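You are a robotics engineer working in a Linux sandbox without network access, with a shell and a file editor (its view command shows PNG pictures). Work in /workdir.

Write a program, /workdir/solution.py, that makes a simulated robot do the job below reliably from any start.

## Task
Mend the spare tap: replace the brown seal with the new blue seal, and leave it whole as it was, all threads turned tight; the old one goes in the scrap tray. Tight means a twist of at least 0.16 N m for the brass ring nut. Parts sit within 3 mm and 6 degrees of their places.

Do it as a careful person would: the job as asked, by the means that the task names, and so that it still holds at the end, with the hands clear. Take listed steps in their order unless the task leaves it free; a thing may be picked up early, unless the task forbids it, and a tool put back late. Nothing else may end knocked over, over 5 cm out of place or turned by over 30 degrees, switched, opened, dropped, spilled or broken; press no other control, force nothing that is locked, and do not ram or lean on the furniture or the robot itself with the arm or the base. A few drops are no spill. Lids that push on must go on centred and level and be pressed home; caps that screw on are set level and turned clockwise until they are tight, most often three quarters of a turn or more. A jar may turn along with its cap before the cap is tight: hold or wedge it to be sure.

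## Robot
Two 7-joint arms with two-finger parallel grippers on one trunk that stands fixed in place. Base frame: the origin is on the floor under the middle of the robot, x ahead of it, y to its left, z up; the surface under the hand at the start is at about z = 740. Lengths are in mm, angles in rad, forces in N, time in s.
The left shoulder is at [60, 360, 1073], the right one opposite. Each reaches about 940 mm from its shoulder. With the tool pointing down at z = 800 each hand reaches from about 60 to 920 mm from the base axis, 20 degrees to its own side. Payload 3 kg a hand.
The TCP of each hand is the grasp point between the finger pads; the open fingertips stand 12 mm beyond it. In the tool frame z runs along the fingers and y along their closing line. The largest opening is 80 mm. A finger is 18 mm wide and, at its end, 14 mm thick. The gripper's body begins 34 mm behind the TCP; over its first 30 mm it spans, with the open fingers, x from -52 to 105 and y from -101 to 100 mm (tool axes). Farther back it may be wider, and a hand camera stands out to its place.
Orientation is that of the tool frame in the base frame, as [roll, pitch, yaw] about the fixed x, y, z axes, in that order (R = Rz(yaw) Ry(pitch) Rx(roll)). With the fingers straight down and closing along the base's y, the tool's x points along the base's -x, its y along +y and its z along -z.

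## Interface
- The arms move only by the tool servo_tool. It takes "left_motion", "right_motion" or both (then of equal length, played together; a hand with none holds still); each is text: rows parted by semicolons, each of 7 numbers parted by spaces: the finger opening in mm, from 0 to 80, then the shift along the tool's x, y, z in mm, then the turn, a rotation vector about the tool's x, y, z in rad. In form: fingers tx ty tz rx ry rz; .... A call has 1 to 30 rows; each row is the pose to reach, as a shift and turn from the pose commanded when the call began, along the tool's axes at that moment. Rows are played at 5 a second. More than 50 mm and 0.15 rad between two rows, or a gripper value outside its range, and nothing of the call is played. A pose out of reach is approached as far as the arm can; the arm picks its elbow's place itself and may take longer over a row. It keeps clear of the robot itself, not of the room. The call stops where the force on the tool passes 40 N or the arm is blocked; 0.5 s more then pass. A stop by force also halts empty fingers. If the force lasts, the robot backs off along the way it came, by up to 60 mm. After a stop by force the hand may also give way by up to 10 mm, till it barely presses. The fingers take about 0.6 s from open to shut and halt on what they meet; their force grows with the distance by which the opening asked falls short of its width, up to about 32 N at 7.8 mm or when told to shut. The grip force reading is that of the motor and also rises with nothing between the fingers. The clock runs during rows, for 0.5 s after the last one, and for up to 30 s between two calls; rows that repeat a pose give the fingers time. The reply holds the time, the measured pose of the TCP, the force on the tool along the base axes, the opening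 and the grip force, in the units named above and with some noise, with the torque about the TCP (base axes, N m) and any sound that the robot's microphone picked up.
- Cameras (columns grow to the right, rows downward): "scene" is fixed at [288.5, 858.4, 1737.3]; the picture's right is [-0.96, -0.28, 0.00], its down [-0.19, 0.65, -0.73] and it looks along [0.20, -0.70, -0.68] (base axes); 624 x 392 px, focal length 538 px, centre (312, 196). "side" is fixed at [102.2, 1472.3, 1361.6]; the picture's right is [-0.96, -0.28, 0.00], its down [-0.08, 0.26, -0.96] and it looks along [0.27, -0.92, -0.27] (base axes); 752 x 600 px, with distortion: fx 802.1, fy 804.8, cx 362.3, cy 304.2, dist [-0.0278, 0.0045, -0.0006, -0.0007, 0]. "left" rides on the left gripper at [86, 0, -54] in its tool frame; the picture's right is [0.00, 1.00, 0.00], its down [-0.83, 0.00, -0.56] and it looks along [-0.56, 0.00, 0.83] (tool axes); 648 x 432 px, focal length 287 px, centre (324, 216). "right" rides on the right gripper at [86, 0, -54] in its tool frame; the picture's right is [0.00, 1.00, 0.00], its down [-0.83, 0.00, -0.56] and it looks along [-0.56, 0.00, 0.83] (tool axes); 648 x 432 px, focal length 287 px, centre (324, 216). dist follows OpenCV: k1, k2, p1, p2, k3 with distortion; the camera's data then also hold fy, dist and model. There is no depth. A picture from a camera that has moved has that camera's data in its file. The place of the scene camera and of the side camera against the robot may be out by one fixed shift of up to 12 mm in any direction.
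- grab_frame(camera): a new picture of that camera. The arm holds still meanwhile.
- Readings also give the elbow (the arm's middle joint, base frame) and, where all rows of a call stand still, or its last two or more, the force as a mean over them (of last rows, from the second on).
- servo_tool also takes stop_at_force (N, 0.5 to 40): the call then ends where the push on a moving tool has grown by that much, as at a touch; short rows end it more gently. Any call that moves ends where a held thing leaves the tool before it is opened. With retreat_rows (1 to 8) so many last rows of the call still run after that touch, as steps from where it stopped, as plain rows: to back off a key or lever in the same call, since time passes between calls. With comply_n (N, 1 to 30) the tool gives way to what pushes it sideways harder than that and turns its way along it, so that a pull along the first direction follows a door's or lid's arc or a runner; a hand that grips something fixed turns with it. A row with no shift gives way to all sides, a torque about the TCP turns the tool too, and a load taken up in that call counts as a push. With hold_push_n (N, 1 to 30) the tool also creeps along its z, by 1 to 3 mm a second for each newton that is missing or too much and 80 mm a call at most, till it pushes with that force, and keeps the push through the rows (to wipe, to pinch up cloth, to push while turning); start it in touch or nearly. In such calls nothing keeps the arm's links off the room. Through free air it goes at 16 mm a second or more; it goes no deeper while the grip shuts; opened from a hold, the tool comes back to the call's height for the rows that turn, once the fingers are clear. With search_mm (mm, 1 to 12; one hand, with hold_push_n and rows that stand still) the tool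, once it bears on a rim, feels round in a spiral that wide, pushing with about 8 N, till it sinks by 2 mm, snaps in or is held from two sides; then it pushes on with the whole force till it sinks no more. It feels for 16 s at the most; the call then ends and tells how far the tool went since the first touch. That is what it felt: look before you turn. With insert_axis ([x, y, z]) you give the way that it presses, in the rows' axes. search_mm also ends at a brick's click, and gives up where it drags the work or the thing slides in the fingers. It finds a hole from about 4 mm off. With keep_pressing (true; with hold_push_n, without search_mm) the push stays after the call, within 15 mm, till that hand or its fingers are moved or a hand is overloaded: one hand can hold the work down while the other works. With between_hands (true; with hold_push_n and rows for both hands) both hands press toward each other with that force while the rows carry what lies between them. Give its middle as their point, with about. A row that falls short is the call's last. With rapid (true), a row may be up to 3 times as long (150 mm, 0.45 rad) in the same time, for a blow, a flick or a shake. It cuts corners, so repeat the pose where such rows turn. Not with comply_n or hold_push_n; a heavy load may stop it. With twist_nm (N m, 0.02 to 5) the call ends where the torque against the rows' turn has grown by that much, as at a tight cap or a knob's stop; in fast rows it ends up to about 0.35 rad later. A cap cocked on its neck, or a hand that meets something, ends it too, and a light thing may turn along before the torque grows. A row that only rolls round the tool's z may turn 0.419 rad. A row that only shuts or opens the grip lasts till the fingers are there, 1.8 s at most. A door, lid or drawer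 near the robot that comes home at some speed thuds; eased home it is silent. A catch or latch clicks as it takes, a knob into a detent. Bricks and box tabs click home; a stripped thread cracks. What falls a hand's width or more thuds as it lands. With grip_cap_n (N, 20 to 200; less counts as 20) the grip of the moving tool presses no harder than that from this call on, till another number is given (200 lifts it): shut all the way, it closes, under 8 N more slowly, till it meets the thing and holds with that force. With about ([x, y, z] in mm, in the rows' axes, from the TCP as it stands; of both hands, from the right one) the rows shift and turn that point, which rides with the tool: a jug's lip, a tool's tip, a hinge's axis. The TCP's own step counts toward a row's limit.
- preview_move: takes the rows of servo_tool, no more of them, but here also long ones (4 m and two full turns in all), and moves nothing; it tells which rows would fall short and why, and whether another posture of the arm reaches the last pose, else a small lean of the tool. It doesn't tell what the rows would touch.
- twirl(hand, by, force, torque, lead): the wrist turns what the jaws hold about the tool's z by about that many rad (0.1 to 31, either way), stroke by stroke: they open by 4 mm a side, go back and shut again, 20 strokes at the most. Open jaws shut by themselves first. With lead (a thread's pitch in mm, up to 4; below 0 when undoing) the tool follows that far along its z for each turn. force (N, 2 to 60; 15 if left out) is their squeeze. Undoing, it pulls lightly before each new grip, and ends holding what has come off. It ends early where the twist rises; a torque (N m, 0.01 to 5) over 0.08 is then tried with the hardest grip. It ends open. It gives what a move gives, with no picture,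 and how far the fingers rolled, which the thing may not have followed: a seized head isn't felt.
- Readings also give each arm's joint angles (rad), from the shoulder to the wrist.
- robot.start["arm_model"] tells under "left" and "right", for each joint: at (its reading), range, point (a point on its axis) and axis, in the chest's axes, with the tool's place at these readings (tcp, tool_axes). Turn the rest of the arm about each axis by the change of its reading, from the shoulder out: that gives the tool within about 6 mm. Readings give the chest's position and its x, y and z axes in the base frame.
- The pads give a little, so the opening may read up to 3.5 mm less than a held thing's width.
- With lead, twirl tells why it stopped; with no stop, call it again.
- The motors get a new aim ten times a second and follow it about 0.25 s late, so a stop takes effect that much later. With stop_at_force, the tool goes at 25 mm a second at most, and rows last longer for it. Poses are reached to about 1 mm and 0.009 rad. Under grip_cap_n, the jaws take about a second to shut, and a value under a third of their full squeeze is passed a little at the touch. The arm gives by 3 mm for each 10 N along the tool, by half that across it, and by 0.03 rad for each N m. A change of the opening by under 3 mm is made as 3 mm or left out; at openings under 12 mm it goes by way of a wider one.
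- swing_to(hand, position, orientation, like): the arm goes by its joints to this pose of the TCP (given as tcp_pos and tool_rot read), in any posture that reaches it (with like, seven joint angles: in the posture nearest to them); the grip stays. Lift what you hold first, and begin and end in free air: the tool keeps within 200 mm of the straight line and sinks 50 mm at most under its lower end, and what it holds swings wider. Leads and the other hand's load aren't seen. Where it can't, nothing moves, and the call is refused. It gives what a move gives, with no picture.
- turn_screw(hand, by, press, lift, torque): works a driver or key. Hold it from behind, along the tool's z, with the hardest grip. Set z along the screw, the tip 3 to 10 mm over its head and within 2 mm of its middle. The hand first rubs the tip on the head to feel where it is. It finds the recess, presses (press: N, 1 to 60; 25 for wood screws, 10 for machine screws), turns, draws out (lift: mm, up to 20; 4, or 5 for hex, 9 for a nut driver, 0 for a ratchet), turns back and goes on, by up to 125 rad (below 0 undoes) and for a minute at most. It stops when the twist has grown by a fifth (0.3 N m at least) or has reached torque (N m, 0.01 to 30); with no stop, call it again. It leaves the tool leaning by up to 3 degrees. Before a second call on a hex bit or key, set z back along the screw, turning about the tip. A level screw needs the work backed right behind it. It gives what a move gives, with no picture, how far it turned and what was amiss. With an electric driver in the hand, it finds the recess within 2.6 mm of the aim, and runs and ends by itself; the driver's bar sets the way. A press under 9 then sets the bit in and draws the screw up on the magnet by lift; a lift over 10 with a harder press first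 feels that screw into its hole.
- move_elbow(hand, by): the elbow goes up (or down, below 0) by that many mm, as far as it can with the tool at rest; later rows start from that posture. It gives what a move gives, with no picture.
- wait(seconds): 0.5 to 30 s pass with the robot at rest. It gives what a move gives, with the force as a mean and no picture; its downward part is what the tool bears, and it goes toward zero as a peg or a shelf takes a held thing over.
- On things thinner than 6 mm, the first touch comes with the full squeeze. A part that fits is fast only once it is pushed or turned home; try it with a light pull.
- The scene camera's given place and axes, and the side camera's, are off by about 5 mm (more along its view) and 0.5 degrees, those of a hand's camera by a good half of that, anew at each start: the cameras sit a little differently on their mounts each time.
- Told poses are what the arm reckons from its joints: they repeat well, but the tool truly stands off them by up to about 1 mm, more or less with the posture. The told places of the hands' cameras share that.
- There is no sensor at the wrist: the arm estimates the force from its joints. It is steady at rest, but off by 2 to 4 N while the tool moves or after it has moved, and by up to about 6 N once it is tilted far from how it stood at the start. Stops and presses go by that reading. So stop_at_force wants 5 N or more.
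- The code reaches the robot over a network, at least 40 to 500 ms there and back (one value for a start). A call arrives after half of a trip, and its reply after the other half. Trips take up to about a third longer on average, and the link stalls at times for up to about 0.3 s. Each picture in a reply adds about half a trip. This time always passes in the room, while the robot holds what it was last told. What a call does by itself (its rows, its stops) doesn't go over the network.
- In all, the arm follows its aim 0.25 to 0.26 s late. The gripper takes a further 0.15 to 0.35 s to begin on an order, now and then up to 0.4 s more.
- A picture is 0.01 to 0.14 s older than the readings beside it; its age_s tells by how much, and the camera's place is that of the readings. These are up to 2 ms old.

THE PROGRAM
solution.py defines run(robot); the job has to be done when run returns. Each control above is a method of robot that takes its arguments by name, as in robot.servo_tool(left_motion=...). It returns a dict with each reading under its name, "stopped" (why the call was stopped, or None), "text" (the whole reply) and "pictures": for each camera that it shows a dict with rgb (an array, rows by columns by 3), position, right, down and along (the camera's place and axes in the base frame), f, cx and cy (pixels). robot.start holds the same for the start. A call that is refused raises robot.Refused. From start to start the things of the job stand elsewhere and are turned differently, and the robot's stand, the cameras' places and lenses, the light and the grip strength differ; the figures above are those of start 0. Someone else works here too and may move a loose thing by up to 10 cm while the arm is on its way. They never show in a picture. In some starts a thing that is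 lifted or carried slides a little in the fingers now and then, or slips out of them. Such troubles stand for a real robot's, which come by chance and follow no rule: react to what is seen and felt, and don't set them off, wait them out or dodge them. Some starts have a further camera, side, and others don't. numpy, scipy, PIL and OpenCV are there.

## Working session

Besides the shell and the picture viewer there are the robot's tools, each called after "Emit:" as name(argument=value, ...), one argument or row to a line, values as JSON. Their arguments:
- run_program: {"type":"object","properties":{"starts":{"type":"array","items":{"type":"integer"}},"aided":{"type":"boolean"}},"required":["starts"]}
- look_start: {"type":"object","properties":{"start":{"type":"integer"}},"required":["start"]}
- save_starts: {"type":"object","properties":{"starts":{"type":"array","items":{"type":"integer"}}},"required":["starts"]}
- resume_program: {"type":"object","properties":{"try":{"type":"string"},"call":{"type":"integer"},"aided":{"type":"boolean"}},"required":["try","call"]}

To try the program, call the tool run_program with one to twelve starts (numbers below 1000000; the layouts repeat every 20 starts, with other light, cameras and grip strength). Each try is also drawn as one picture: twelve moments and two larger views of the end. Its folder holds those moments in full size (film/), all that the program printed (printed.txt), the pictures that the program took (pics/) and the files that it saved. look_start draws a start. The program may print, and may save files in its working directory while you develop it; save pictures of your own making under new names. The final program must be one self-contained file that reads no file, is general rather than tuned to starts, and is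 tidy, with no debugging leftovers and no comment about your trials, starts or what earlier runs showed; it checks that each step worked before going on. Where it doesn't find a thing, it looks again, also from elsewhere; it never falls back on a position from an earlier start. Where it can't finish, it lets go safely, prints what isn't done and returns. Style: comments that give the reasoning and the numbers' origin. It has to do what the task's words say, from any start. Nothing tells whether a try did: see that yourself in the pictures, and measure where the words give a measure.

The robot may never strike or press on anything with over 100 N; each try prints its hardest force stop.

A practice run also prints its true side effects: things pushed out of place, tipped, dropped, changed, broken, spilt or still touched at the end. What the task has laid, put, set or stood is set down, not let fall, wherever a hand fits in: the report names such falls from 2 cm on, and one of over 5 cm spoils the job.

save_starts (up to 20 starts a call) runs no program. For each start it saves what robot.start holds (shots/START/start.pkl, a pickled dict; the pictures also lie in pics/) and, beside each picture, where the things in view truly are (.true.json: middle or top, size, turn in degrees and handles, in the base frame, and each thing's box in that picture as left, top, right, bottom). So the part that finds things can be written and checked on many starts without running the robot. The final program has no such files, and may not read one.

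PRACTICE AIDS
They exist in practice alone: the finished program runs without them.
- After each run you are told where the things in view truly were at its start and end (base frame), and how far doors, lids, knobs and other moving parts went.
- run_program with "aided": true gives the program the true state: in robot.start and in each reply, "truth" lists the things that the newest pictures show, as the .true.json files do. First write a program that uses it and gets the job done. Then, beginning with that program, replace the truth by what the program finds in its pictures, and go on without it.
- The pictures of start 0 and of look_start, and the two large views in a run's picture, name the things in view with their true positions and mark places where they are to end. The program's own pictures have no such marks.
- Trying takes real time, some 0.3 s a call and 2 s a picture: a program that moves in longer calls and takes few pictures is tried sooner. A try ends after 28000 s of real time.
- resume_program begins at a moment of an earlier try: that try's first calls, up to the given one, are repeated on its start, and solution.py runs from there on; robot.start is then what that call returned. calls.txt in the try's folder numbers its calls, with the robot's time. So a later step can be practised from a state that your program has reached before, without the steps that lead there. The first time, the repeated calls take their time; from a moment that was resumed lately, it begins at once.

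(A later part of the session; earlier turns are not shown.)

```bash
cd /workdir && sed -n '421,$p' src/e_job.py
```

```text
    def draw_off(self, part, pose):
        """Take a part off the post with the right hand, straight from above."""
        hand, (grip, yaws) = self.right, rim_grip(part, pose)
        if part in SEALS:
            grip = pose.at(0, 0, 4)             # deep, as it will sag on leaving the stem
        # Lower than this, the palm would come down on the stem.
        grip[2] = max(grip[2], STEM_TOP - 33)
        if pose.lean > ASKEW:
            yaw = self.way_in(hand, part, grip, both_ways(yaws))[0]
        else:
            yaw = nearest_turn(yaws[0], MID_YAW) if part is HANDLE else self.tap_yaw()
        self.hover(hand, part, grip, yaw, part.width + 20)
        hand.travel(grip + 20 * UP)
        self.grasp(hand, part, pose, grip[2])
        if part is NUT:
            self.unscrew()
        elif part in (HANDLE, DOME) and pose.base[2] < part.seat + 1 and not pose.score:
            # The fingers have centred on a part that is fast: that places the axis best of all.
            self.tap = hand.centred(self.tap)
        if hand.held.base[2] < STEM_TOP and part not in SEALS:
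            hand.go(hand.aim + (STEM_TOP + 4 - hand.held.base[2]) * UP, step=5)
        hand.rise(CLEAR)

    def unscrew(self):
        """Turn the nut back in strokes, rising with its thread, until a light pull lifts it."""
        hand, (first, last) = self.right, (-60, 220)
        for _ in range(8):
            hand.go(hand.aim + PITCH * (last - hand.angles[0]) / 360 * UP, yaw=last)
            z = hand.aim[2]
            if hand.feel(z + 9, force=8) > z + 6:
                return
            hand.go(at_height(hand.aim, z))
            nut = Pose(at_height(self.tap, hand.held.base[2]))
            hand.fingers(NUT.width + 20)
            hand.travel(at_height(self.tap, z), first, 0, 0)
            self.grasp(hand, NUT, nut, z)
        hand.fingers(NUT.width + 20)
        raise Trouble('the ring nut does not come free')

    def free_spots(self, hand, offsets):
        """These places beside the tap, with those first where a picture shows bare table."""
        spots = [at_height(self.tap + [x, y, 0], TABLE) for x, y in offsets]
        view = hand.look_down(np.mean(spots, axis=0), 0)
        return sorted(spots, key=lambda spot: clutter(view, spot) > 0.03), view

    def park(self):
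        """Set the part that the right hand holds on the first free parking spot."""
        hand, part = self.right, self.right.load[0]
        taken = np.array([pose.base for name, pose in self.where.items() if name != part.name])
        for spot in self.spots:
            if apart(taken, spot).min() > 60:
                hand.rise(CLEAR)
                hand.travel(at_height(spot, CLEAR), PARKING_YAW)
                if self.lay(hand, spot):
                    return
        raise Trouble(f'there is no free place for the {part.name}')

    def lay(self, hand, spot, opening=None):
        """Lower the held part onto a spot and let go, unless it meets something well above."""
        hand.check_load()
        hand.carry(spot + 25 * UP)
        if hand.lower(spot[2] - 3, spot[2] + 3) > spot[2] + 9:
            return False
        pose = Pose(at_height(hand.held.base, spot[2]), level(hand.held.heading))
        self.release(hand, hand.load[0], pose, opening)
        return True

    def release(self, hand, part, pose, opening=None):
        self.where[part.name] = pose
        self.lost.discard(part.name)
        hand.fingers(opening or part.width + 20)
        hand.rise(CLEAR)

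    def take_off(self, part):
        self.fetch(part, self.right)
        if part is SPOUT:
            self.hang_spout(at_height(self.peg.base, PEG_PLATE), PEG_TOP, PEG_END, PEG_HEADING)
        else:
            self.park()

    # ---- Putting parts back ----

    def thread_on(self, foot, top, enough, heading=None):
        """Lower the held part over a post that ends at top, until its underside is below enough.

        The holes have under 1 mm of play, about as much as the arm's own error, so a part often
        lands on the rim first; the arm's spiral search then finds the way in.
        """
        hand = self.right
        for _ in range(3):
            hand.check_load()
            hand.carry(at_height(foot, top + 6), heading)
            if apart(hand.held.base, foot) > 0.6:
                hand.adopt()
                hand.carry(at_height(foot, top + 6), heading)
            for _ in range(3):
                if hand.lower(foot[2] - 6, enough) > enough:
                    hand.check_load()
                if hand.held.base[2] <= enough:
                    return
                before = hand.at[2]
                hand.search(8)
                if hand.held.base[2] <= enough:
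                    return
                if hand.at[2] > before - 1.5:
                    break
            hand.go(hand.aim + (top + 6 - hand.held.base[2]) * UP, step=6)
        raise Trouble(f'the {hand.load[0].name} does not go on')

    def put_on(self, part):
        hand, home = self.right, self.home[part.name]
        self.fetch(part, hand)
        snaps = hand.snaps
        heading = home.heading if part is HANDLE else None
        hand.travel(at_height(self.tap, CLEAR), nearest_turn(home.heading + 180, MID_YAW)
                    if part is HANDLE else self.tap_yaw())
        self.thread_on(at_height(self.tap, part.seat), STEM_TOP, part.seat + part.slack, heading)
        if part is NUT:
            self.tighten()
        elif part is not SLIP_RING:
            self.press_home(snaps)
        self.release(hand, part, self.seated(part))
        self.inspect(part)

    def press_home(self, snaps):
        """The dome and the handle are clips; by the task, 24 N is the most that one needs."""
        hand = self.right
        for force in (26, 32):
            hand.go(hand.aim - 20 * UP, step=1.5, stop_at_force=force)
            if hand.snaps > snaps:
                return
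        raise Trouble(f'the {hand.load[0].name} did not snap home')

    def tighten(self):
        """Screw the nut down, to about twice the 0.16 N m that the task asks for.

        The pads slip on it near 0.4 N m, a weak grip sooner; so the last calls settle for less.
        """
        hand, turns = self.right, 0
        self.where[NUT.name] = self.seated(NUT)
        for torque in (0.3, 0.3, 0.25, 0.21):
            # However the nut lay in the fingers, they take it anew: upright, centred and deep.
            z = NUT.seat + NUT.hold + PITCH * max(THREAD_TURNS - turns, 0)
            hand.fingers(NUT.width + 20)
            hand.travel(at_height(self.tap, z), self.tap_yaw(), 0, 0)
            wrist = hand.reading('joint angles')[-1]
            stopped = hand.call('twirl', hand=hand.side, by=25, force=20, torque=torque, lead=PITCH)
            turns += abs(hand.reply['fingers rolled']) / (2 * np.pi)
            hand.angles[0] -= np.degrees(hand.reading('joint angles')[-1] - wrist)
            hand.adopt()
            hand.opening = hand.gap
            if 'twist' in stopped:
                if turns < THREAD_TURNS - 0.5:
                    raise Trouble('the ring nut has jammed on its thread')
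                return
        raise Trouble('the ring nut does not get tight')

    def seated(self, part):
        return self.home[part.name]._replace(base=at_height(self.tap, part.seat))

    def inspect(self, part):
        """Check by sight that a part sits in its place; in doubt, look for it from other sides."""
        home = self.seated(part)

        def in_place(pose):
            return self.on_tap(pose) and pose.lean < 7 and pose.base[2] < part.seat + part.slack + 3

        spread = (1, 1, 8, 6, 6, 10 if part.shape.rods else 0)
        seen = confirm(self.right.view(), part.shape, home, spread)
        if seen.score < GLIMPSED or not in_place(seen):
            self.lost.add(part.name)
            if not in_place(self.locate(part)):
                raise Trouble(f'the {part.name} does not sit in its place')
        self.where[part.name] = home

    # ---- The spout ----

    def lift_spout(self, pose):
        """Take the spout by its tube, level it so that its sleeve runs free, and draw it off."""
        hand, grip = self.right, carrying_grip(SPOUT, pose)[0]
        self.hover(hand, SPOUT, grip, nearest_turn(pose.heading, MID_YAW), 45)
        # It may have swivelled. The tube's weight cocks the sleeve by the 2 degrees of its play.
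        heading = with_heading([hand.view()], SPOUT, pose, 15).heading
        if abs(nearest_turn(heading - pose.heading, 0)) < 5:
            heading = pose.heading
        dip = max(2, -np.degrees(np.arcsin(pose.frame[2, 0])))
        pose = Pose(pose.base, leaning(heading, dip))
        grip = pose.at(TUBE_GRIP, 0, SPOUT.hold + 2)
        hand.travel(grip + 25 * UP, nearest_turn(heading, hand.angles[0]), 0, dip - 2)
        self.grasp(hand, SPOUT, pose, grip[2])
        hand.go(hand.held.base + 4 * UP, tilt=hand.righting()[2], point=hand.load[1].base)
        top = POST_TOP if self.on_tap(pose) else PEG_TOP
        hand.go(hand.aim + (top + 6 - hand.held.base[2]) * UP, step=5)
        hand.rise(CLEAR)

    def hang_spout(self, foot, top, end, heading):
        """Lower the held spout over a post that has this end, and let go of it.

        A push of 4 N on the sleeve turns the spout in the pads, so it cannot feel for the post.
        Instead the camera looks down the sleeve and sees both, and its own error drops out.
        """
        hand = self.right
        for _ in range(ATTEMPTS):
            hand.rise(CLEAR)
            hand.carry(at_height(foot, STEM_TOP + 22), heading)
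            hand.check_load()
            hand.carry(at_height(foot, top + 5), heading, step=20)
            seen = fit([hand.view()], end, Pose(at_height(foot, TABLE)), (6, 6, 0, 0, 0, 0))
            if seen.score > SEEN:
                foot = at_height(seen.base, foot[2])
            hand.carry(at_height(foot, top + 5), heading)
            hand.lower(top - 8)
            spread = (4, 1.5, 9, 2, 9, 0)
            sleeve = fit([hand.view()], SPOUT.shape, hand.held, spread, level(heading))
            if (sleeve.score > SEEN and sleeve.base[2] < top - 4
                    and hand.lower(foot[2] - 4, foot[2] + 2) < foot[2] + 10):
                self.release(hand, SPOUT, Pose(foot, level(heading)), 45)
                return
        raise Trouble('the spout does not go on')

    def put_on_spout(self):
        home = self.seated(SPOUT)
        self.fetch(SPOUT, self.right)
        self.hang_spout(home.base, POST_TOP, POST_END, home.heading)
        self.inspect(SPOUT)

    def swing_back(self, part, x, z, width):
        """The nut drags the spout round a little, and the handle may turn as it goes on. Shut on
        the tube or lever at (x, z), the fingers centre it where it stood, more finely than a look.

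        If they miss it, it has swung far; it is then found by sight and led back.
        """
        hand, home = self.right, self.seated(part)
        poses = [home]
        if self.setbacks:
            poses.insert(0, with_heading(hand.look_round(home.at(0, 0, z)), part, home))
        for pose in poses:
            grip = pose.at(x, 0, z)
            self.hover(hand, part, grip, nearest_turn(pose.heading + 180, MID_YAW), 78)
            hand.travel(grip + 30 * UP)
            self.grasp(hand, part, pose, grip[2], width)
            hand.orbit(self.tap, hand.angles[0] + nearest_turn(home.heading - pose.heading, 0))
            self.release(hand, part, home, 45)

    # ---- The seals ----

    def lift_old_seal(self):
        """Take the old seal off the post with the left hand; False if it is not there.

        Down on the flange the pads reach it only with a corner. That will not hold once it leaves
        the stem, squashes and sags by 10. So it is first hung on the post's rim and taken anew.
        """
        hand, yaw, axis = self.left, 105, self.tap
        back = toward(yaw)
        self.clear_away(self.right)
        hand.opening = 76
        hand.rise(CLEAR)
        hand.travel(at_height(axis + 120 * back, CLEAR + 55), yaw, 0, 45)
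        hand.travel(at_height(axis + 5 * back, CLEAR - 15), tilt=SEAL_TILT)
        # At this height the fingers' corners just clear the flange.
        hand.travel(at_height(hand.aim, OLD_SEAL.seat + 30), step=20)
        try:
            self.grasp(hand, OLD_SEAL, self.seated(OLD_SEAL), OLD_SEAL.seat + 15.5)
        except Trouble:
            return False
        # The fingers have centred on the seal: that is where this arm has the axis.
        axis = hand.centred(axis)
        hand.go(at_height(axis + 5 * back, POST_TOP + 22), step=6)
        hand.go(at_height(axis + 13 * back, POST_TOP + 22), step=4)
        hand.feel(POST_TOP + 5, POST_TOP + 20, force=5, step=2)
        hand.fingers(60)
        hung = Pose(at_height(axis + 9 * back, POST_TOP - 12), leaning(yaw, 42))
        hand.travel(at_height(hung.base, POST_TOP + 9))
        self.grasp(hand, OLD_SEAL, hung, POST_TOP - 6)
        # Leaning back by the angle at which it hangs will level it, just below the fingertips.
        to_tool = attitude(0, 0, SEAL_TILT - 42).T
        hand.load = OLD_SEAL, Pose(to_tool @ (-18 * UP), to_tool)
        hand.go(at_height(axis + 6 * back, POST_TOP + 9), step=4)
        # From here on briskly: sagging back onto the stem, it would jump round and jam on a finger.
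        hand.rise(CLEAR)
        return True

    def may_be_on_flange(self):
        """Brown on brass is easier felt than seen, but a seal that hangs on the rim shows well."""
        if apart(self.where[OLD_SEAL.name].base, self.tap) > 80:
            return False
        self.clear_away(self.left)
        pose = OLD_SEAL.name in self.lost and self.look_on_posts(OLD_SEAL)
        return not pose or pose.lean < ASKEW

    def scrap_old_seal(self):
        hand = self.left
        self.clear_away(self.right)
        self.look_for_tray()
        if not (self.may_be_on_flange() and self.lift_old_seal()):
            pose = self.locate(OLD_SEAL)
            if apart(pose.base, self.tray) < 48 and pose.base[2] < TRAY_RIM - 10:
                return
            self.fetch(OLD_SEAL, hand)
        # The tray is loose, so make sure that it is still there.
        for _ in range(3):
            hand.carry(self.tray + 110 * UP)
            seen = find_tray(hand.view())
            if seen is not None and apart(seen, self.tray) < 15:
                break
            self.look_for_tray()
        if not self.lay(hand, self.tray, 56):
            raise Trouble('something is in the way over the scrap tray')
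        scrapped = fit([hand.view()], OLD_SEAL.shape, Pose(self.tray), (20, 20, 8, 0, 0, 0))
        if scrapped.score < GLIMPSED:
            self.lost.add(OLD_SEAL.name)
            raise Trouble('the brown seal does not show in the tray')

    def look_for_tray(self):
        near = self.tap + [50, 200, 0] if self.tray is None else self.tray
        for x, y in [(-40, 0), (-100, 100), (-100, -150), (-250, 0)]:
            tray = find_tray(self.left.look_down(near + [x, y, 0], 105))
            if tray is not None:
                self.tray = tray
                return
        raise Trouble('the scrap tray is not to be seen')

    def take_from_rim(self, pose):
        """Take the new seal where it hangs on the post's rim; the stem inside keeps it round."""
        hand, grip = self.right, pose.at(0, 0, 4) + 6 * UP
        self.hover(hand, NEW_SEAL, grip, nearest_turn(heading_of(pose.axis) + 180, MID_YAW), 70)
        hand.travel(grip + 20 * UP)
        self.grasp(hand, NEW_SEAL, pose, grip[2])
        hand.go(hand.aim + 6 * UP, step=3)
        hand.orbit(self.tap, SEAL_YAW)

    def put_on_new_seal(self):
        """Thread the new seal on from above, then lean the hand over to take it down the post."""
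        hand, pose = self.right, self.locate(NEW_SEAL)
        if not self.on_tap(pose):
            self.fetch(NEW_SEAL, hand)
            hand.travel(at_height(self.tap, CLEAR), SEAL_YAW)
            hand.carry(at_height(self.tap, STEM_TOP + 4))
            # The grip squashes it flat, but it springs round again with the stem inside.
            hand.lower(POST_TOP + 12)
        elif pose.base[2] > POST_TOP - 25:
            self.take_from_rim(pose)
        else:
            return                      # it has slipped, and run down the post by itself
        if hand.fingers(0) < NEW_SEAL.width - 4:
            raise Trouble('the blue seal missed the stem')
        self.thread_on(at_height(self.tap, POST_TOP - 8), POST_TOP + 4, POST_TOP - 8)
        hand.lower(POST_TOP - 14)
        # The post keeps the seal level while the pads turn on it; going a little too far and
        # back takes out the drag.
        middle = hand.load[1].base + 4 * hand.load[1].axis
        for tilt in (SEAL_TILT + 8, SEAL_TILT):
            hand.go(tilt=tilt, point=middle, turn=3)
        # The rubber drags on the post with up to 10 N.
        hand.feel(NEW_SEAL.seat + 10, NEW_SEAL.seat + 17, force=15)
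        self.release(hand, NEW_SEAL, self.seated(NEW_SEAL), 60)
        hand.travel(at_height(self.tap, CLEAR), tilt=0)
        self.inspect(NEW_SEAL)

    # ---- The whole ----

    def let_go(self):
        """After trouble: put down what the hands hold, open them and draw them back."""
        for hand in (self.left, self.right):
            if hand.load:
                self.put_aside(hand)
            if hand.opening < 20:
                hand.fingers(76)
            hand.rise(CLEAR)

    def steps(self):
        stack = (HANDLE, DOME, NUT, SLIP_RING)
        return [('find the tap', self.survey),
                *[(f'take off the {part.name}', partial(self.take_off, part))
                  for part in (*stack, SPOUT)],
                ('put the brown seal in the scrap tray', self.scrap_old_seal),
                ('put on the blue seal', self.put_on_new_seal),
                ('put on the spout', self.put_on_spout),
                *[(f'put on the {part.name}', partial(self.put_on, part)) for part in stack[::-1]],
                ('swing the spout back', partial(self.swing_back, SPOUT, 115, 59, SPOUT.width)),
                ('swing the lever back', partial(self.swing_back, HANDLE, 72, 31, LEVER_WIDTH)),
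                ('take the hand away', partial(self.clear_away, self.right))]

    def attempt(self, name, step):
        self.setbacks = 0
        while self.setbacks < ATTEMPTS:
            try:
                if self.setbacks:
                    self.let_go()
                step()
                return True
            except Trouble as trouble:
                print(f'Trying to {name}: {trouble}.')
                self.setbacks += 1
                if isinstance(trouble, Slip):
                    self.where[trouble.part.name] = trouble.pose
        return False


def run(robot):
    job = Job(robot)
    steps = job.steps()
    while steps and job.attempt(*steps[0]):
        steps.pop(0)
    job.attempt('let go', job.let_go)
    if steps:
        print('Not done: ' + '; '.join(name for name, _ in steps) + '.')
    else:
        print('The tap is mended.')
```

View /workdir/runs/093_start104/film.png

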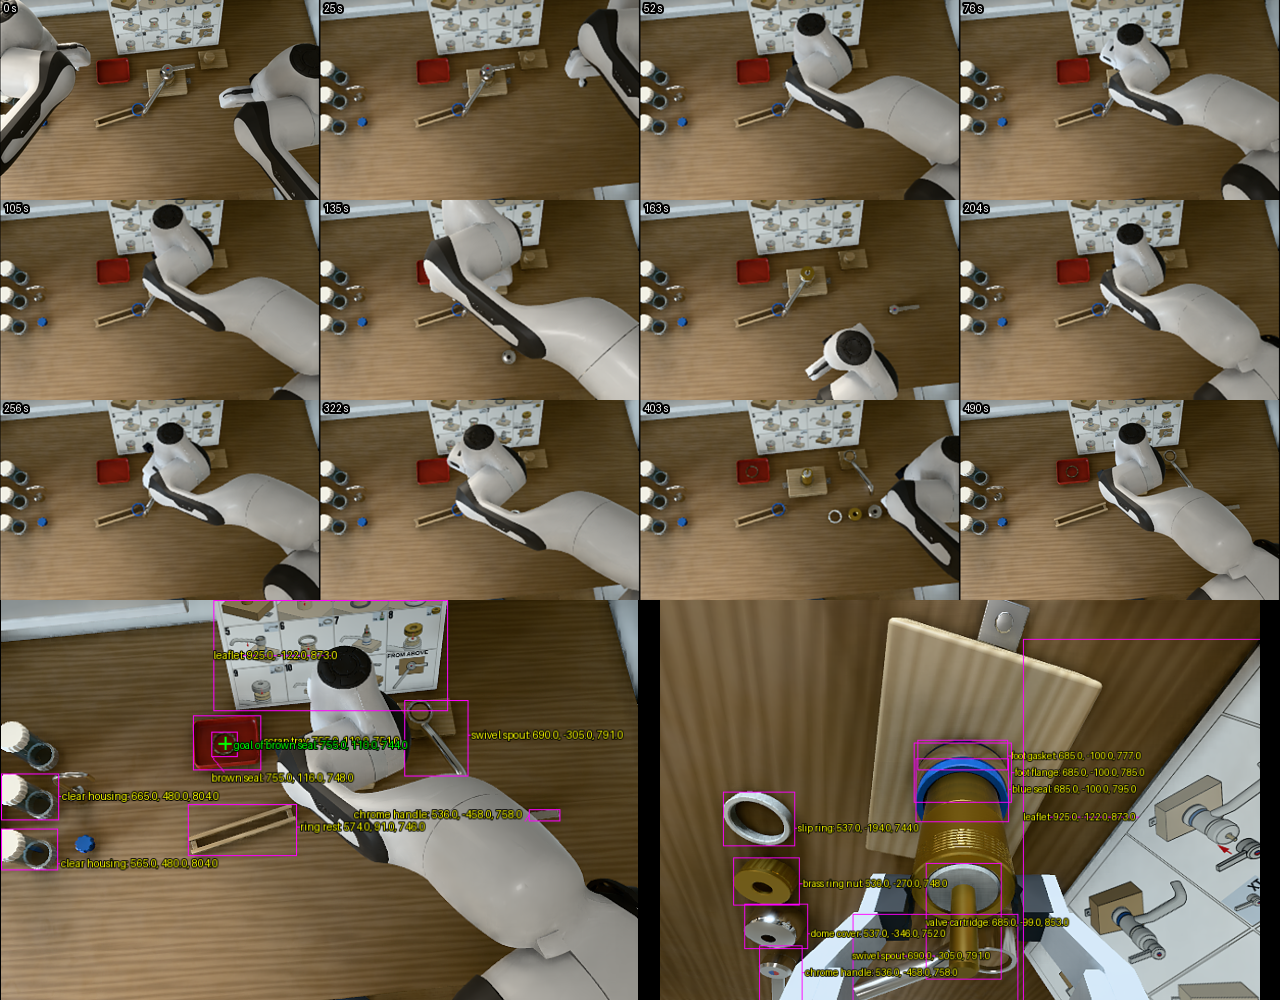

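```bash
cd /workdir && cut -c1-170 runs/093_start104/calls.txt | sed -n '120,215p'; cat dev/mk.py | head -120; cat dev/tr.sh
```

```text
120 232.9 s servo_tool
121 234.1 s servo_tool
122 234.9 s servo_tool
123 236.3 s servo_tool
124 241.3 s servo_tool
125 245.1 s servo_tool
126 245.9 s servo_tool
127 247.6 s servo_tool
128 252.6 s servo_tool
129 256.4 s servo_tool
130 257.7 s servo_tool
131 258.5 s servo_tool
132 260.1 s servo_tool
133 265.1 s servo_tool
134 269.0 s servo_tool
135 269.8 s servo_tool
136 271.4 s servo_tool
137 276.4 s servo_tool
138 280.2 s servo_tool
139 281.4 s servo_tool
140 283.2 s servo_tool
141 284.4 s servo_tool
142 288.7 s servo_tool
143 288.8 s grab_frame
144 290.5 s servo_tool
145 293.4 s servo_tool
146 294.8 s servo_tool
147 297.4 s servo_tool
148 299.6 s servo_tool
149 300.8 s servo_tool
150 302.8 s servo_tool
151 304.6 s servo_tool
152 307.5 s servo_tool
153 308.7 s servo_tool
154 310.9 s servo_tool
155 311.0 s grab_frame
156 312.9 s servo_tool
157 315.8 s servo_tool
158 317.2 s servo_tool
159 319.9 s servo_tool
160 322.1 s servo_tool
161 322.2 s grab_frame
162 323.5 s servo_tool
163 325.9 s servo_tool
164 327.6 s servo_tool
165 328.4 s servo_tool
166 331.4 s servo_tool
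167 332.6 s servo_tool
168 334.8 s servo_tool
169 334.9 s grab_frame
170 337.2 s servo_tool
171 337.3 s grab_frame
172 338.2 s servo_tool
173 339.9 s servo_tool
174 340.0 s grab_frame
175 343.0 s servo_tool
176 344.6 s servo_tool
177 347.0 s servo_tool
178 352.1 s servo_tool
179 352.9 s servo_tool
180 356.8 s servo_tool
181 356.9 s grab_frame
182 360.7 s servo_tool
183 361.5 s servo_tool
184 365.6 s servo_tool
185 367.1 s servo_tool
186 369.0 s servo_tool
187 370.6 s servo_tool
188 372.2 s servo_tool
189 375.2 s servo_tool
190 376.4 s servo_tool
191 378.4 s servo_tool
192 379.8 s servo_tool
193 380.6 s servo_tool
194 382.2 s servo_tool
195 384.4 s servo_tool
196 385.8 s servo_tool
197 388.3 s servo_tool
198 390.3 s servo_tool
199 390.4 s grab_frame
200 391.8 s servo_tool
201 394.4 s servo_tool
202 396.1 s servo_tool
203 398.7 s servo_tool
204 398.8 s grab_frame
205 402.8 s servo_tool
206 404.3 s servo_tool
207 406.6 s swing_to
208 407.4 s servo_tool
209 407.6 s grab_frame
210 409.2 s servo_tool
211 409.3 s grab_frame
212 412.3 s servo_tool
213 412.4 s grab_frame
214 416.9 s servo_tool
215 417.0 s grab_frame
# mk.py            -> final program;  mk.py spy -> with logging;  mk.py RUN STEPWORDS [LASTWORDS|experiment.py] -> resume build
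import sys,glob,pickle,os
src=''.join(open(f).read() for f in sorted(glob.glob('/workdir/src/*.py')))
a=sys.argv[1:]
if a: src+=open('/workdir/dev/spy.py').read()
if a and a[0].endswith('.py'):
    src+=open(a[0]).read()+'\n_run=lambda spy: experiment(Job(spy), spy)\n'
elif len(a)>1:
    st=pickle.load(open(glob.glob('/workdir/runs/'+a[0]+'*/states.pkl')[0],'rb'))
    n,(name,state)=[(n,s) for n,s in st.items() if a[1] in s[0]][0]
    last=None
    if len(a)>2 and a[2].endswith('.py'): src+=open(a[2]).read()
    elif len(a)>2: last=a[2]
    import base64,json
    d=glob.glob('/workdir/runs/'+a[0]+'*')[0]; L=pickle.load(open(d+'/log.pkl','rb')); pics=sorted(glob.glob(d+'/pics/*.png')); pics=pics[len(pics)-len(L):]
    ov=[]
    for e,p in zip(L,pics):
        if e['tag'].startswith('survey') and 'overview' in e['tag']:
            j=json.load(open(p[:-4]+'.json')); j=j['camera'] if isinstance(j.get('camera'),dict) else j
            ov.append((base64.b64encode(open(p,'rb').read()).decode(),{k:j[k] for k in ('f','cx','cy','position','right','down','along')}))
    q=pickle.load(open(glob.glob("/workdir/runs/"+os.environ.get("FROM",a[0])+"*")[0]+"/q.pkl","rb"))
    state=dict(state,overviews=ov,joints={'left':[0.168,-0.26,0.134,2.361,0.04,1.04,0.278],'right':[0.199,0.002,0.077,2.021,0.0,1.117,0.274]})
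    if os.environ.get('CALL'):
        n=int(os.environ['CALL']); state['lostnow']=os.environ['LOST']
    src+='RESUME = %r\n'%((n,name,state,last),); print('call',n,name)
import os
if os.environ.get('DROPS'): src+='DROPS = %s\n'%os.environ['DROPS']
compile(src,'solution.py','exec'); open('/workdir/solution.py','w').write(src)
#!/bin/bash
# tr.sh RUN FROM TO : compact trace between two call numbers
awk -v a=$2 -v b=$3 '{n=($1=="##")?$2:$1} n ~ /^[0-9]+$/ {c=n+0} c>=a && c<=b' /workdir/runs/$1*/trace.txt | sed -E "s/[a-z_]+\/([a-z_]+\/[a-z_]+) /\1 /; s/^([0-9]+) ([a-z_]+\/)+([a-z_]+\/[a-z_]+) /\1 \3 /; s/the force on the tool changed.*(\[|$)/TOUCH /; s/ +/ /g; s/\[ /[/g; s/'stop_at_force': /f/; s/ Tz [-0-9.]+//" | cut -c1-${4:-170}
```

```bash
cd /workdir && cut -c1-170 runs/093_start104/calls.txt | sed -n '215,273p' | tr '\n' ';'; echo; cp solution.py final_v7.py; python dev/mk.py spy; cat dev/spy.py | head -80
```

```text
215 417.0 s grab_frame;216 418.9 s servo_tool;217 419.9 s servo_tool;218 421.3 s servo_tool;219 421.4 s grab_frame;220 422.3 s servo_tool;221 424.7 s servo_tool;222 426.3 s servo_tool;223 428.8 s servo_tool;224 433.8 s servo_tool;225 435.0 s servo_tool;226 436.0 s servo_tool;227 438.1 s servo_tool;228 439.3 s servo_tool;229 439.4 s grab_frame;230 440.4 s servo_tool;231 442.8 s servo_tool;232 443.9 s servo_tool;233 449.6 s servo_tool;234 450.8 s servo_tool;235 451.6 s servo_tool;236 452.5 s servo_tool;237 453.5 s servo_tool;238 454.6 s servo_tool;239 455.5 s servo_tool;240 456.6 s servo_tool;241 457.6 s servo_tool;242 458.6 s servo_tool;243 459.6 s servo_tool;244 460.6 s servo_tool;245 461.6 s servo_tool;246 462.6 s servo_tool;247 463.6 s servo_tool;248 464.7 s servo_tool;249 465.5 s servo_tool;250 466.6 s servo_tool;251 467.4 s servo_tool;252 468.6 s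 servo_tool;253 469.5 s servo_tool;254 470.7 s servo_tool;255 471.6 s servo_tool;256 472.7 s servo_tool;257 473.6 s servo_tool;258 474.7 s servo_tool;259 475.6 s servo_tool;260 476.7 s servo_tool;261 477.6 s servo_tool;262 478.7 s servo_tool;263 479.6 s servo_tool;264 480.7 s servo_tool;265 481.4 s servo_tool;266 482.7 s servo_tool;267 483.6 s servo_tool;268 484.6 s servo_tool;269 485.6 s servo_tool;270 486.6 s servo_tool;271 487.6 s servo_tool;272 488.6 s servo_tool;273 489.5 s servo_tool;


# ======================= development wrapper (not part of the program) =======================
import sys as _sys, pickle as _pickle, inspect as _inspect, traceback as _tb, re as _re
np.set_printoptions(precision=1, suppress=True, linewidth=200)
_run, _Job = run, Job
_S = dict(n=0, truth={}, log=[], job=None, t=0, states={})
_NAMES = {'handle': 'chrome handle', 'dome': 'dome cover', 'ring nut': 'ring nut', 'slip ring': 'slip ring', 'spout': 'swivel spout', 'brown seal': 'brown seal', 'blue seal': 'blue seal'}
def _true(name):
    t = [v for k, v in _S['truth'].items() if _NAMES[name] in k]
    if not t: return None
    t = t[0]; c = np.array(t['centre'], float)
    b = c - {'handle': 37.2, 'spout': 78.2}.get(name, 0) * toward(t['yaw']) - UP * {'handle': 18.3, 'spout': 41, 'dome': 12, 'ring nut': 8.5}.get(name, 4)
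    if name == 'spout': b = c - leaning(t['yaw'], t['tilt']) @ [78, 0, 41.5]
    return b, t['tilt'], t['yaw']
def _stack():
    f = _sys._getframe(2); out = []
    while f:
        n = f.f_code.co_name
        if n not in ('call', 'play', 'go', 'run', 'attempt', '<listcomp>', '<genexpr>', '<module>', 'f', '_resume') and f.f_code.co_filename == _stack.__code__.co_filename: out.append(n)
        f = f.f_back
    return '/'.join(out[::-1])
class _Spy:
    def __init__(s, robot, trace): s.r, s.trace, s.start, s.Refused = robot, trace, robot.start, robot.Refused
    def __getattr__(s, tool):
        def f(**kw):
            where = _stack(); job = _S['job']; drop = False
            if tool == 'servo_tool' and DROPS:
                side = 'left' if 'left_motion' in kw else 'right'; h = getattr(job, side)
                rng = _S.setdefault('rng', np.random.default_rng(int(sum(s.start['right_tcp_pos']) * 10 + np.asarray(s.start['pictures']['right']['rgb']).sum() % 1000 if 'pictures' in s.start and s.start['pictures'] else 0)))
                if h.load and where.endswith(('rise', 'travel')) and _S.get('drops', {}).get(h.load[0].name, 0) < 2 and 'put_aside' not in where and 'turn_up' not in where and rng.random() < DROPS * (2 if where.endswith('rise') else 1):
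                    rows = kw[side + '_motion'].split('; '); rows = rows[:rng.integers(len(rows)) + 1]; last = rows[-1].split(' ', 1)[1]
                    kw = {side + '_motion': '; '.join(rows + ['%.1f %s' % (min(max(h.gap + 6, 56 if h.load[0] in SEALS else 0), 80), last)] * 4)}; drop = True
                    _S.setdefault('drops', {})[h.load[0].name] = _S.get('drops', {}).get(h.load[0].name, 0) + 1
            r = getattr(s.r, tool)(**kw); _S['n'] += 1
            if drop: r = dict(r, stopped='the held thing left the tool'); print('  DROP @%d' % _S['n'], h.load[0].name, '/'.join(where.split('/')[-3:]), np.round(np.array(r[side + '_tcp_pos']) - job.tap))
            t = r.get('truth') or []
            if isinstance(t, dict): t = t.get('things', t)
            now = {x['name']: x for x in t}
            if tool == 'grab_frame':
                _S['truth'].update(now); h = getattr(job, kw['camera'], None)
                _S['log'].append(dict(n=_S['n'], tag=where, cam=kw['camera'], truth=now, at=h and h.at, axes=h and h.axes, gap=h and h.gap, mount=h and h.mount, shift=h.shift if h and h.shifts else None, tap=job.tap, load=h and h.load and (h.load[0].name, tuple(h.held))))
                print(_S['n'], where, 'PIC', kw['camera'], file=s.trace)
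            elif 'left_tcp_pos' in r:
                side = kw.get('hand') or ('left' if 'left_motion' in kw else 'right'); _S['t'] = r['time']; _S.setdefault('q', []).append((_S['n'], side, r[side + '_joint angles'], r[side + '_elbow'], r[side + '_tcp_pos'], r[side + '_tool_rot']))
                ex = [x for x in r['text'].split('\n') if x and not x.startswith(('left', 'right', 'chest', 'time', 'stopped', 'stops so', 'hardest press'))]
                opts = {k: v for k, v in kw.items() if not k.endswith('motion') and k != 'hand'}
                a = Rotation.from_matrix(Rotation.from_euler('xyz', r[side + '_tool_rot']).as_matrix() @ FINGERS_DOWN).as_euler('ZXY', degrees=True)
                print(_S['n'], where, side[0], 't%.0f' % r['time'], np.array(r[side + '_tcp_pos']) - (job.tap if job.tap is not None else 0), a, 'F', np.array(r[side + '_force']), 'Tz', r[side + '_torque'][2], 'gap', r[side + '_finger_gap'], 'E%d,%d,%d' % tuple(r[side + '_elbow']), opts or '', _re.sub(r'stopped in row (\d+) \(\w+ hand\): ', r'r\1 ', r['stopped'] or '')[:70], ex or '', file=s.trace)
            s.trace.flush()
            return r
        return f
class Job(_Job):
    def __init__(s, robot):
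        _S['job'] = s; _Job.__init__(s, robot)
    def attempt(s, name, step):
        _S['states'][_S['n']] = (name, _dump(s))
        print('##', _S['n'], name, file=_S['trace'])
        return _Job.attempt(s, name, step)
def _dump(s):
    hands = {h.side: dict(aim=h.aim.tolist(), angles=h.angles.tolist(), opening=float(h.opening), shift=h.shift.tolist() if h.shifts else None, mount=h.mount.tolist()) for h in (s.left, s.right)}
    P = lambda p: p and (p.base.tolist(), p.frame.tolist(), float(p.score))
    return dict(hands=hands, tap=None if s.tap is None else s.tap.tolist(), peg=P(s.peg), home={k: P(v) for k, v in s.home.items()}, where={k: P(v) for k, v in s.where.items()}, lost=sorted(s.lost), spots=[x.tolist() for x in s.spots], clearing=None if s.clearing is None else s.clearing.tolist(), tray=None if s.tray is None else s.tray.tolist())
def _load(s, d):
    P = lambda p: p and Pose(np.array(p[0]), np.array(p[1]), p[2])
    s.tap = np.array(d['tap']); s.peg = P(d['peg']); s.home = {k: P(v) for k, v in d['home'].items()}; s.where = {k: P(v) for k, v in d['where'].items()}; s.lost = set(d['lost']); s.spots = [np.array(x) for x in d['spots']]
    s.clearing = np.array(d.get('clearing') or at_height(s.tap + [*CLEARING[0], 0], TABLE)); s.tray = d.get('tray') and np.array(d['tray'])
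    for h in (s.left, s.right):
        e = d['hands'][h.side]; h.aim, h.angles, h.opening, h.mount = np.array(e['aim']), np.array(e['angles']), e['opening'], np.array(e['mount']); h.shifts = [np.array(e['shift'])] * 5 if e['shift'] else []
    import base64
    for data, j in d.get('overviews', []):
        s.overviews.append(View(dict(j, rgb=cv2.imdecode(np.frombuffer(base64.b64decode(data), np.uint8), 1)[:, :, ::-1]), s.right.shift, s.right.mount))
    for h in (s.left, s.right):
        h.robot.start = dict(h.robot.start); h.robot.start[h.side + '_joint angles'] = d['joints'][h.side]
        if 'lostnow' in d:
            h.angles[0] = 72; h.adopt(); h.opening = min(h.gap, 80); s.lost.add(d['lostnow'])
_check = Hand.check_load
def _cl(h):
    before = h.held; n = _S['n']; _check(h); t = _true(h.load[0].name); A = level(h.angles[0]); p = h.held
    print('     load', h.load[0].name, 'moved', A.T @ (p.base - before.base), 'axis', np.degrees(A.T @ p.axis)[:2], 'head %.1f score %.2f base z %.1f' % (p.heading, p.score, p.base[2]), ('ERR %s true tilt %s yaw %s' % (A.T @ (p.base - t[0]), t[1], t[2])) if t and n != _S['n'] else '', file=_S['trace'])
```

Emit:
run_program(
  starts=[104],
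  aided=true,
)

```text
start 104: the program ran to its end; ended at 983 s after 279 calls; force stops 0; side effects: mt handle on the floor; picture: runs/094_start104/film.png
truly, at the start (base frame, mm): foot gasket middle [685.0, -100.0, 777.0], turned -90.0 degrees; foot flange middle [685.0, -100.0, 785.0], turned -90.0 degrees; blue seal middle [585.0, 22.0, 756.0], turned -78.0 degrees; swivel spout middle [621.0, -55.0, 839.0], turned 145.0 degrees; slip ring middle [685.0, -99.0, 840.0], turned -90.0 degrees; dome cover middle [685.0, -100.0, 856.0], turned -90.0 degrees; chrome handle middle [685.0, -137.0, 887.0], turned -90.0 degrees; brown seal middle [685.0, -100.0, 795.0], turned -90.0 degrees; scrap top [755.0, 110.0, 744.0], turned -90.0 degrees; swan neck spout middle [675.0, 380.0, 810.0], turned -90.0 degrees; scrap tray middle [755.0, 110.0, 751.0], turned -90.0 degrees; ring rest middle [571.0, 91.0, 746.0], turned -78.0 degrees; blue knob middle [575.0, 390.0, 753.0], turned -90.0 degrees; clear housing middle [665.0, 480.0, 804.0], turned -90.0 degrees; clear housing middle [565.0, 480.0, 804.0], turned -90.0 degrees; clear housing middle [765.0, 480.0, 804.0], turned -90.0 degrees
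truly, at the end (base frame, mm): foot gasket middle [685.0, -100.0, 777.0], turned -90.0 degrees; foot flange middle [685.0, -100.0, 785.0], turned -90.0 degrees; blue seal middle [585.0, 22.0, 756.0], turned -78.0 degrees; swivel spout middle [621.0, -55.0, 839.0], turned 145.0 degrees; slip ring middle [685.0, -99.0, 840.0], turned -90.0 degrees; valve cartridge middle [685.0, -99.0, 853.0], turned -90.0 degrees; dome cover middle [685.0, -100.0, 856.0], turned -90.0 degrees; chrome handle middle [106.0, -526.0, 13.0], turned -173.0 degrees; brown seal middle [685.0, -100.0, 795.0], turned -90.0 degrees; scrap top [755.0, 110.0, 744.0], turned -90.0 degrees; clear housing middle [565.0, 480.0, 804.0], turned -90.0 degrees; clear housing middle [665.0, 480.0, 804.0], turned -90.0 degrees; blue knob middle [575.0, 390.0, 753.0], turned -90.0 degrees; swan neck spout middle [675.0, 380.0, 810.0], turned -90.0 degrees; clear housing middle [765.0, 480.0, 804.0], turned -90.0 degrees
Trying to take off the handle: the handle slipped out of the fingers.
  @64 handle at [  43. -121.  771.] err [ 0.7  0.1 -0.5] lean 140/141 head 133/133 score 0.80
  @88 handle at [-314.  -26.  767.] err [ 0.8  1.  -1.8] lean 176/175 head 164/166 score 0.75
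  @112 handle at [-301.  -41.  767.] err [ 0.2 -0.8 -0.1] lean 174/175 head 47/47 score 0.71
Trying to take off the handle: the handle slipped out of the fingers.
  @143 handle at [-343.    9.  756.] err [-0.1 -1.2 -2.9] lean 88/90 head 51/52 score 0.55
  @180 handle at [-269.  -66.  765.] err [ 4.9 -2.5  3.9] lean 93/90 head 173/175 score 0.51
Trying to take off the handle: the handle slipped out of the fingers.
Trying to take off the handle: the handle is not to be seen.
Trying to take off the handle: the handle is not to be seen.
Trying to take off the handle: the handle is not to be seen.
Trying to take off the handle: the handle is not to be seen.
Trying to take off the handle: the handle is not to be seen.
Trying to take off the handle: the handle is not to be seen.
Trying to take off the handle: the handle is not to be seen.
Not done: take off the handle; take off the dome; take off the ring nut; take off the slip ring; take off the spout; put the brown seal in the scrap tray; put on the blue seal; put on the spout; put on the slip ring; put on the ring nut; put on the dome; put on the handle; swing the spout back; swing the lever back; take the hand away.
t=983 calls=279
```

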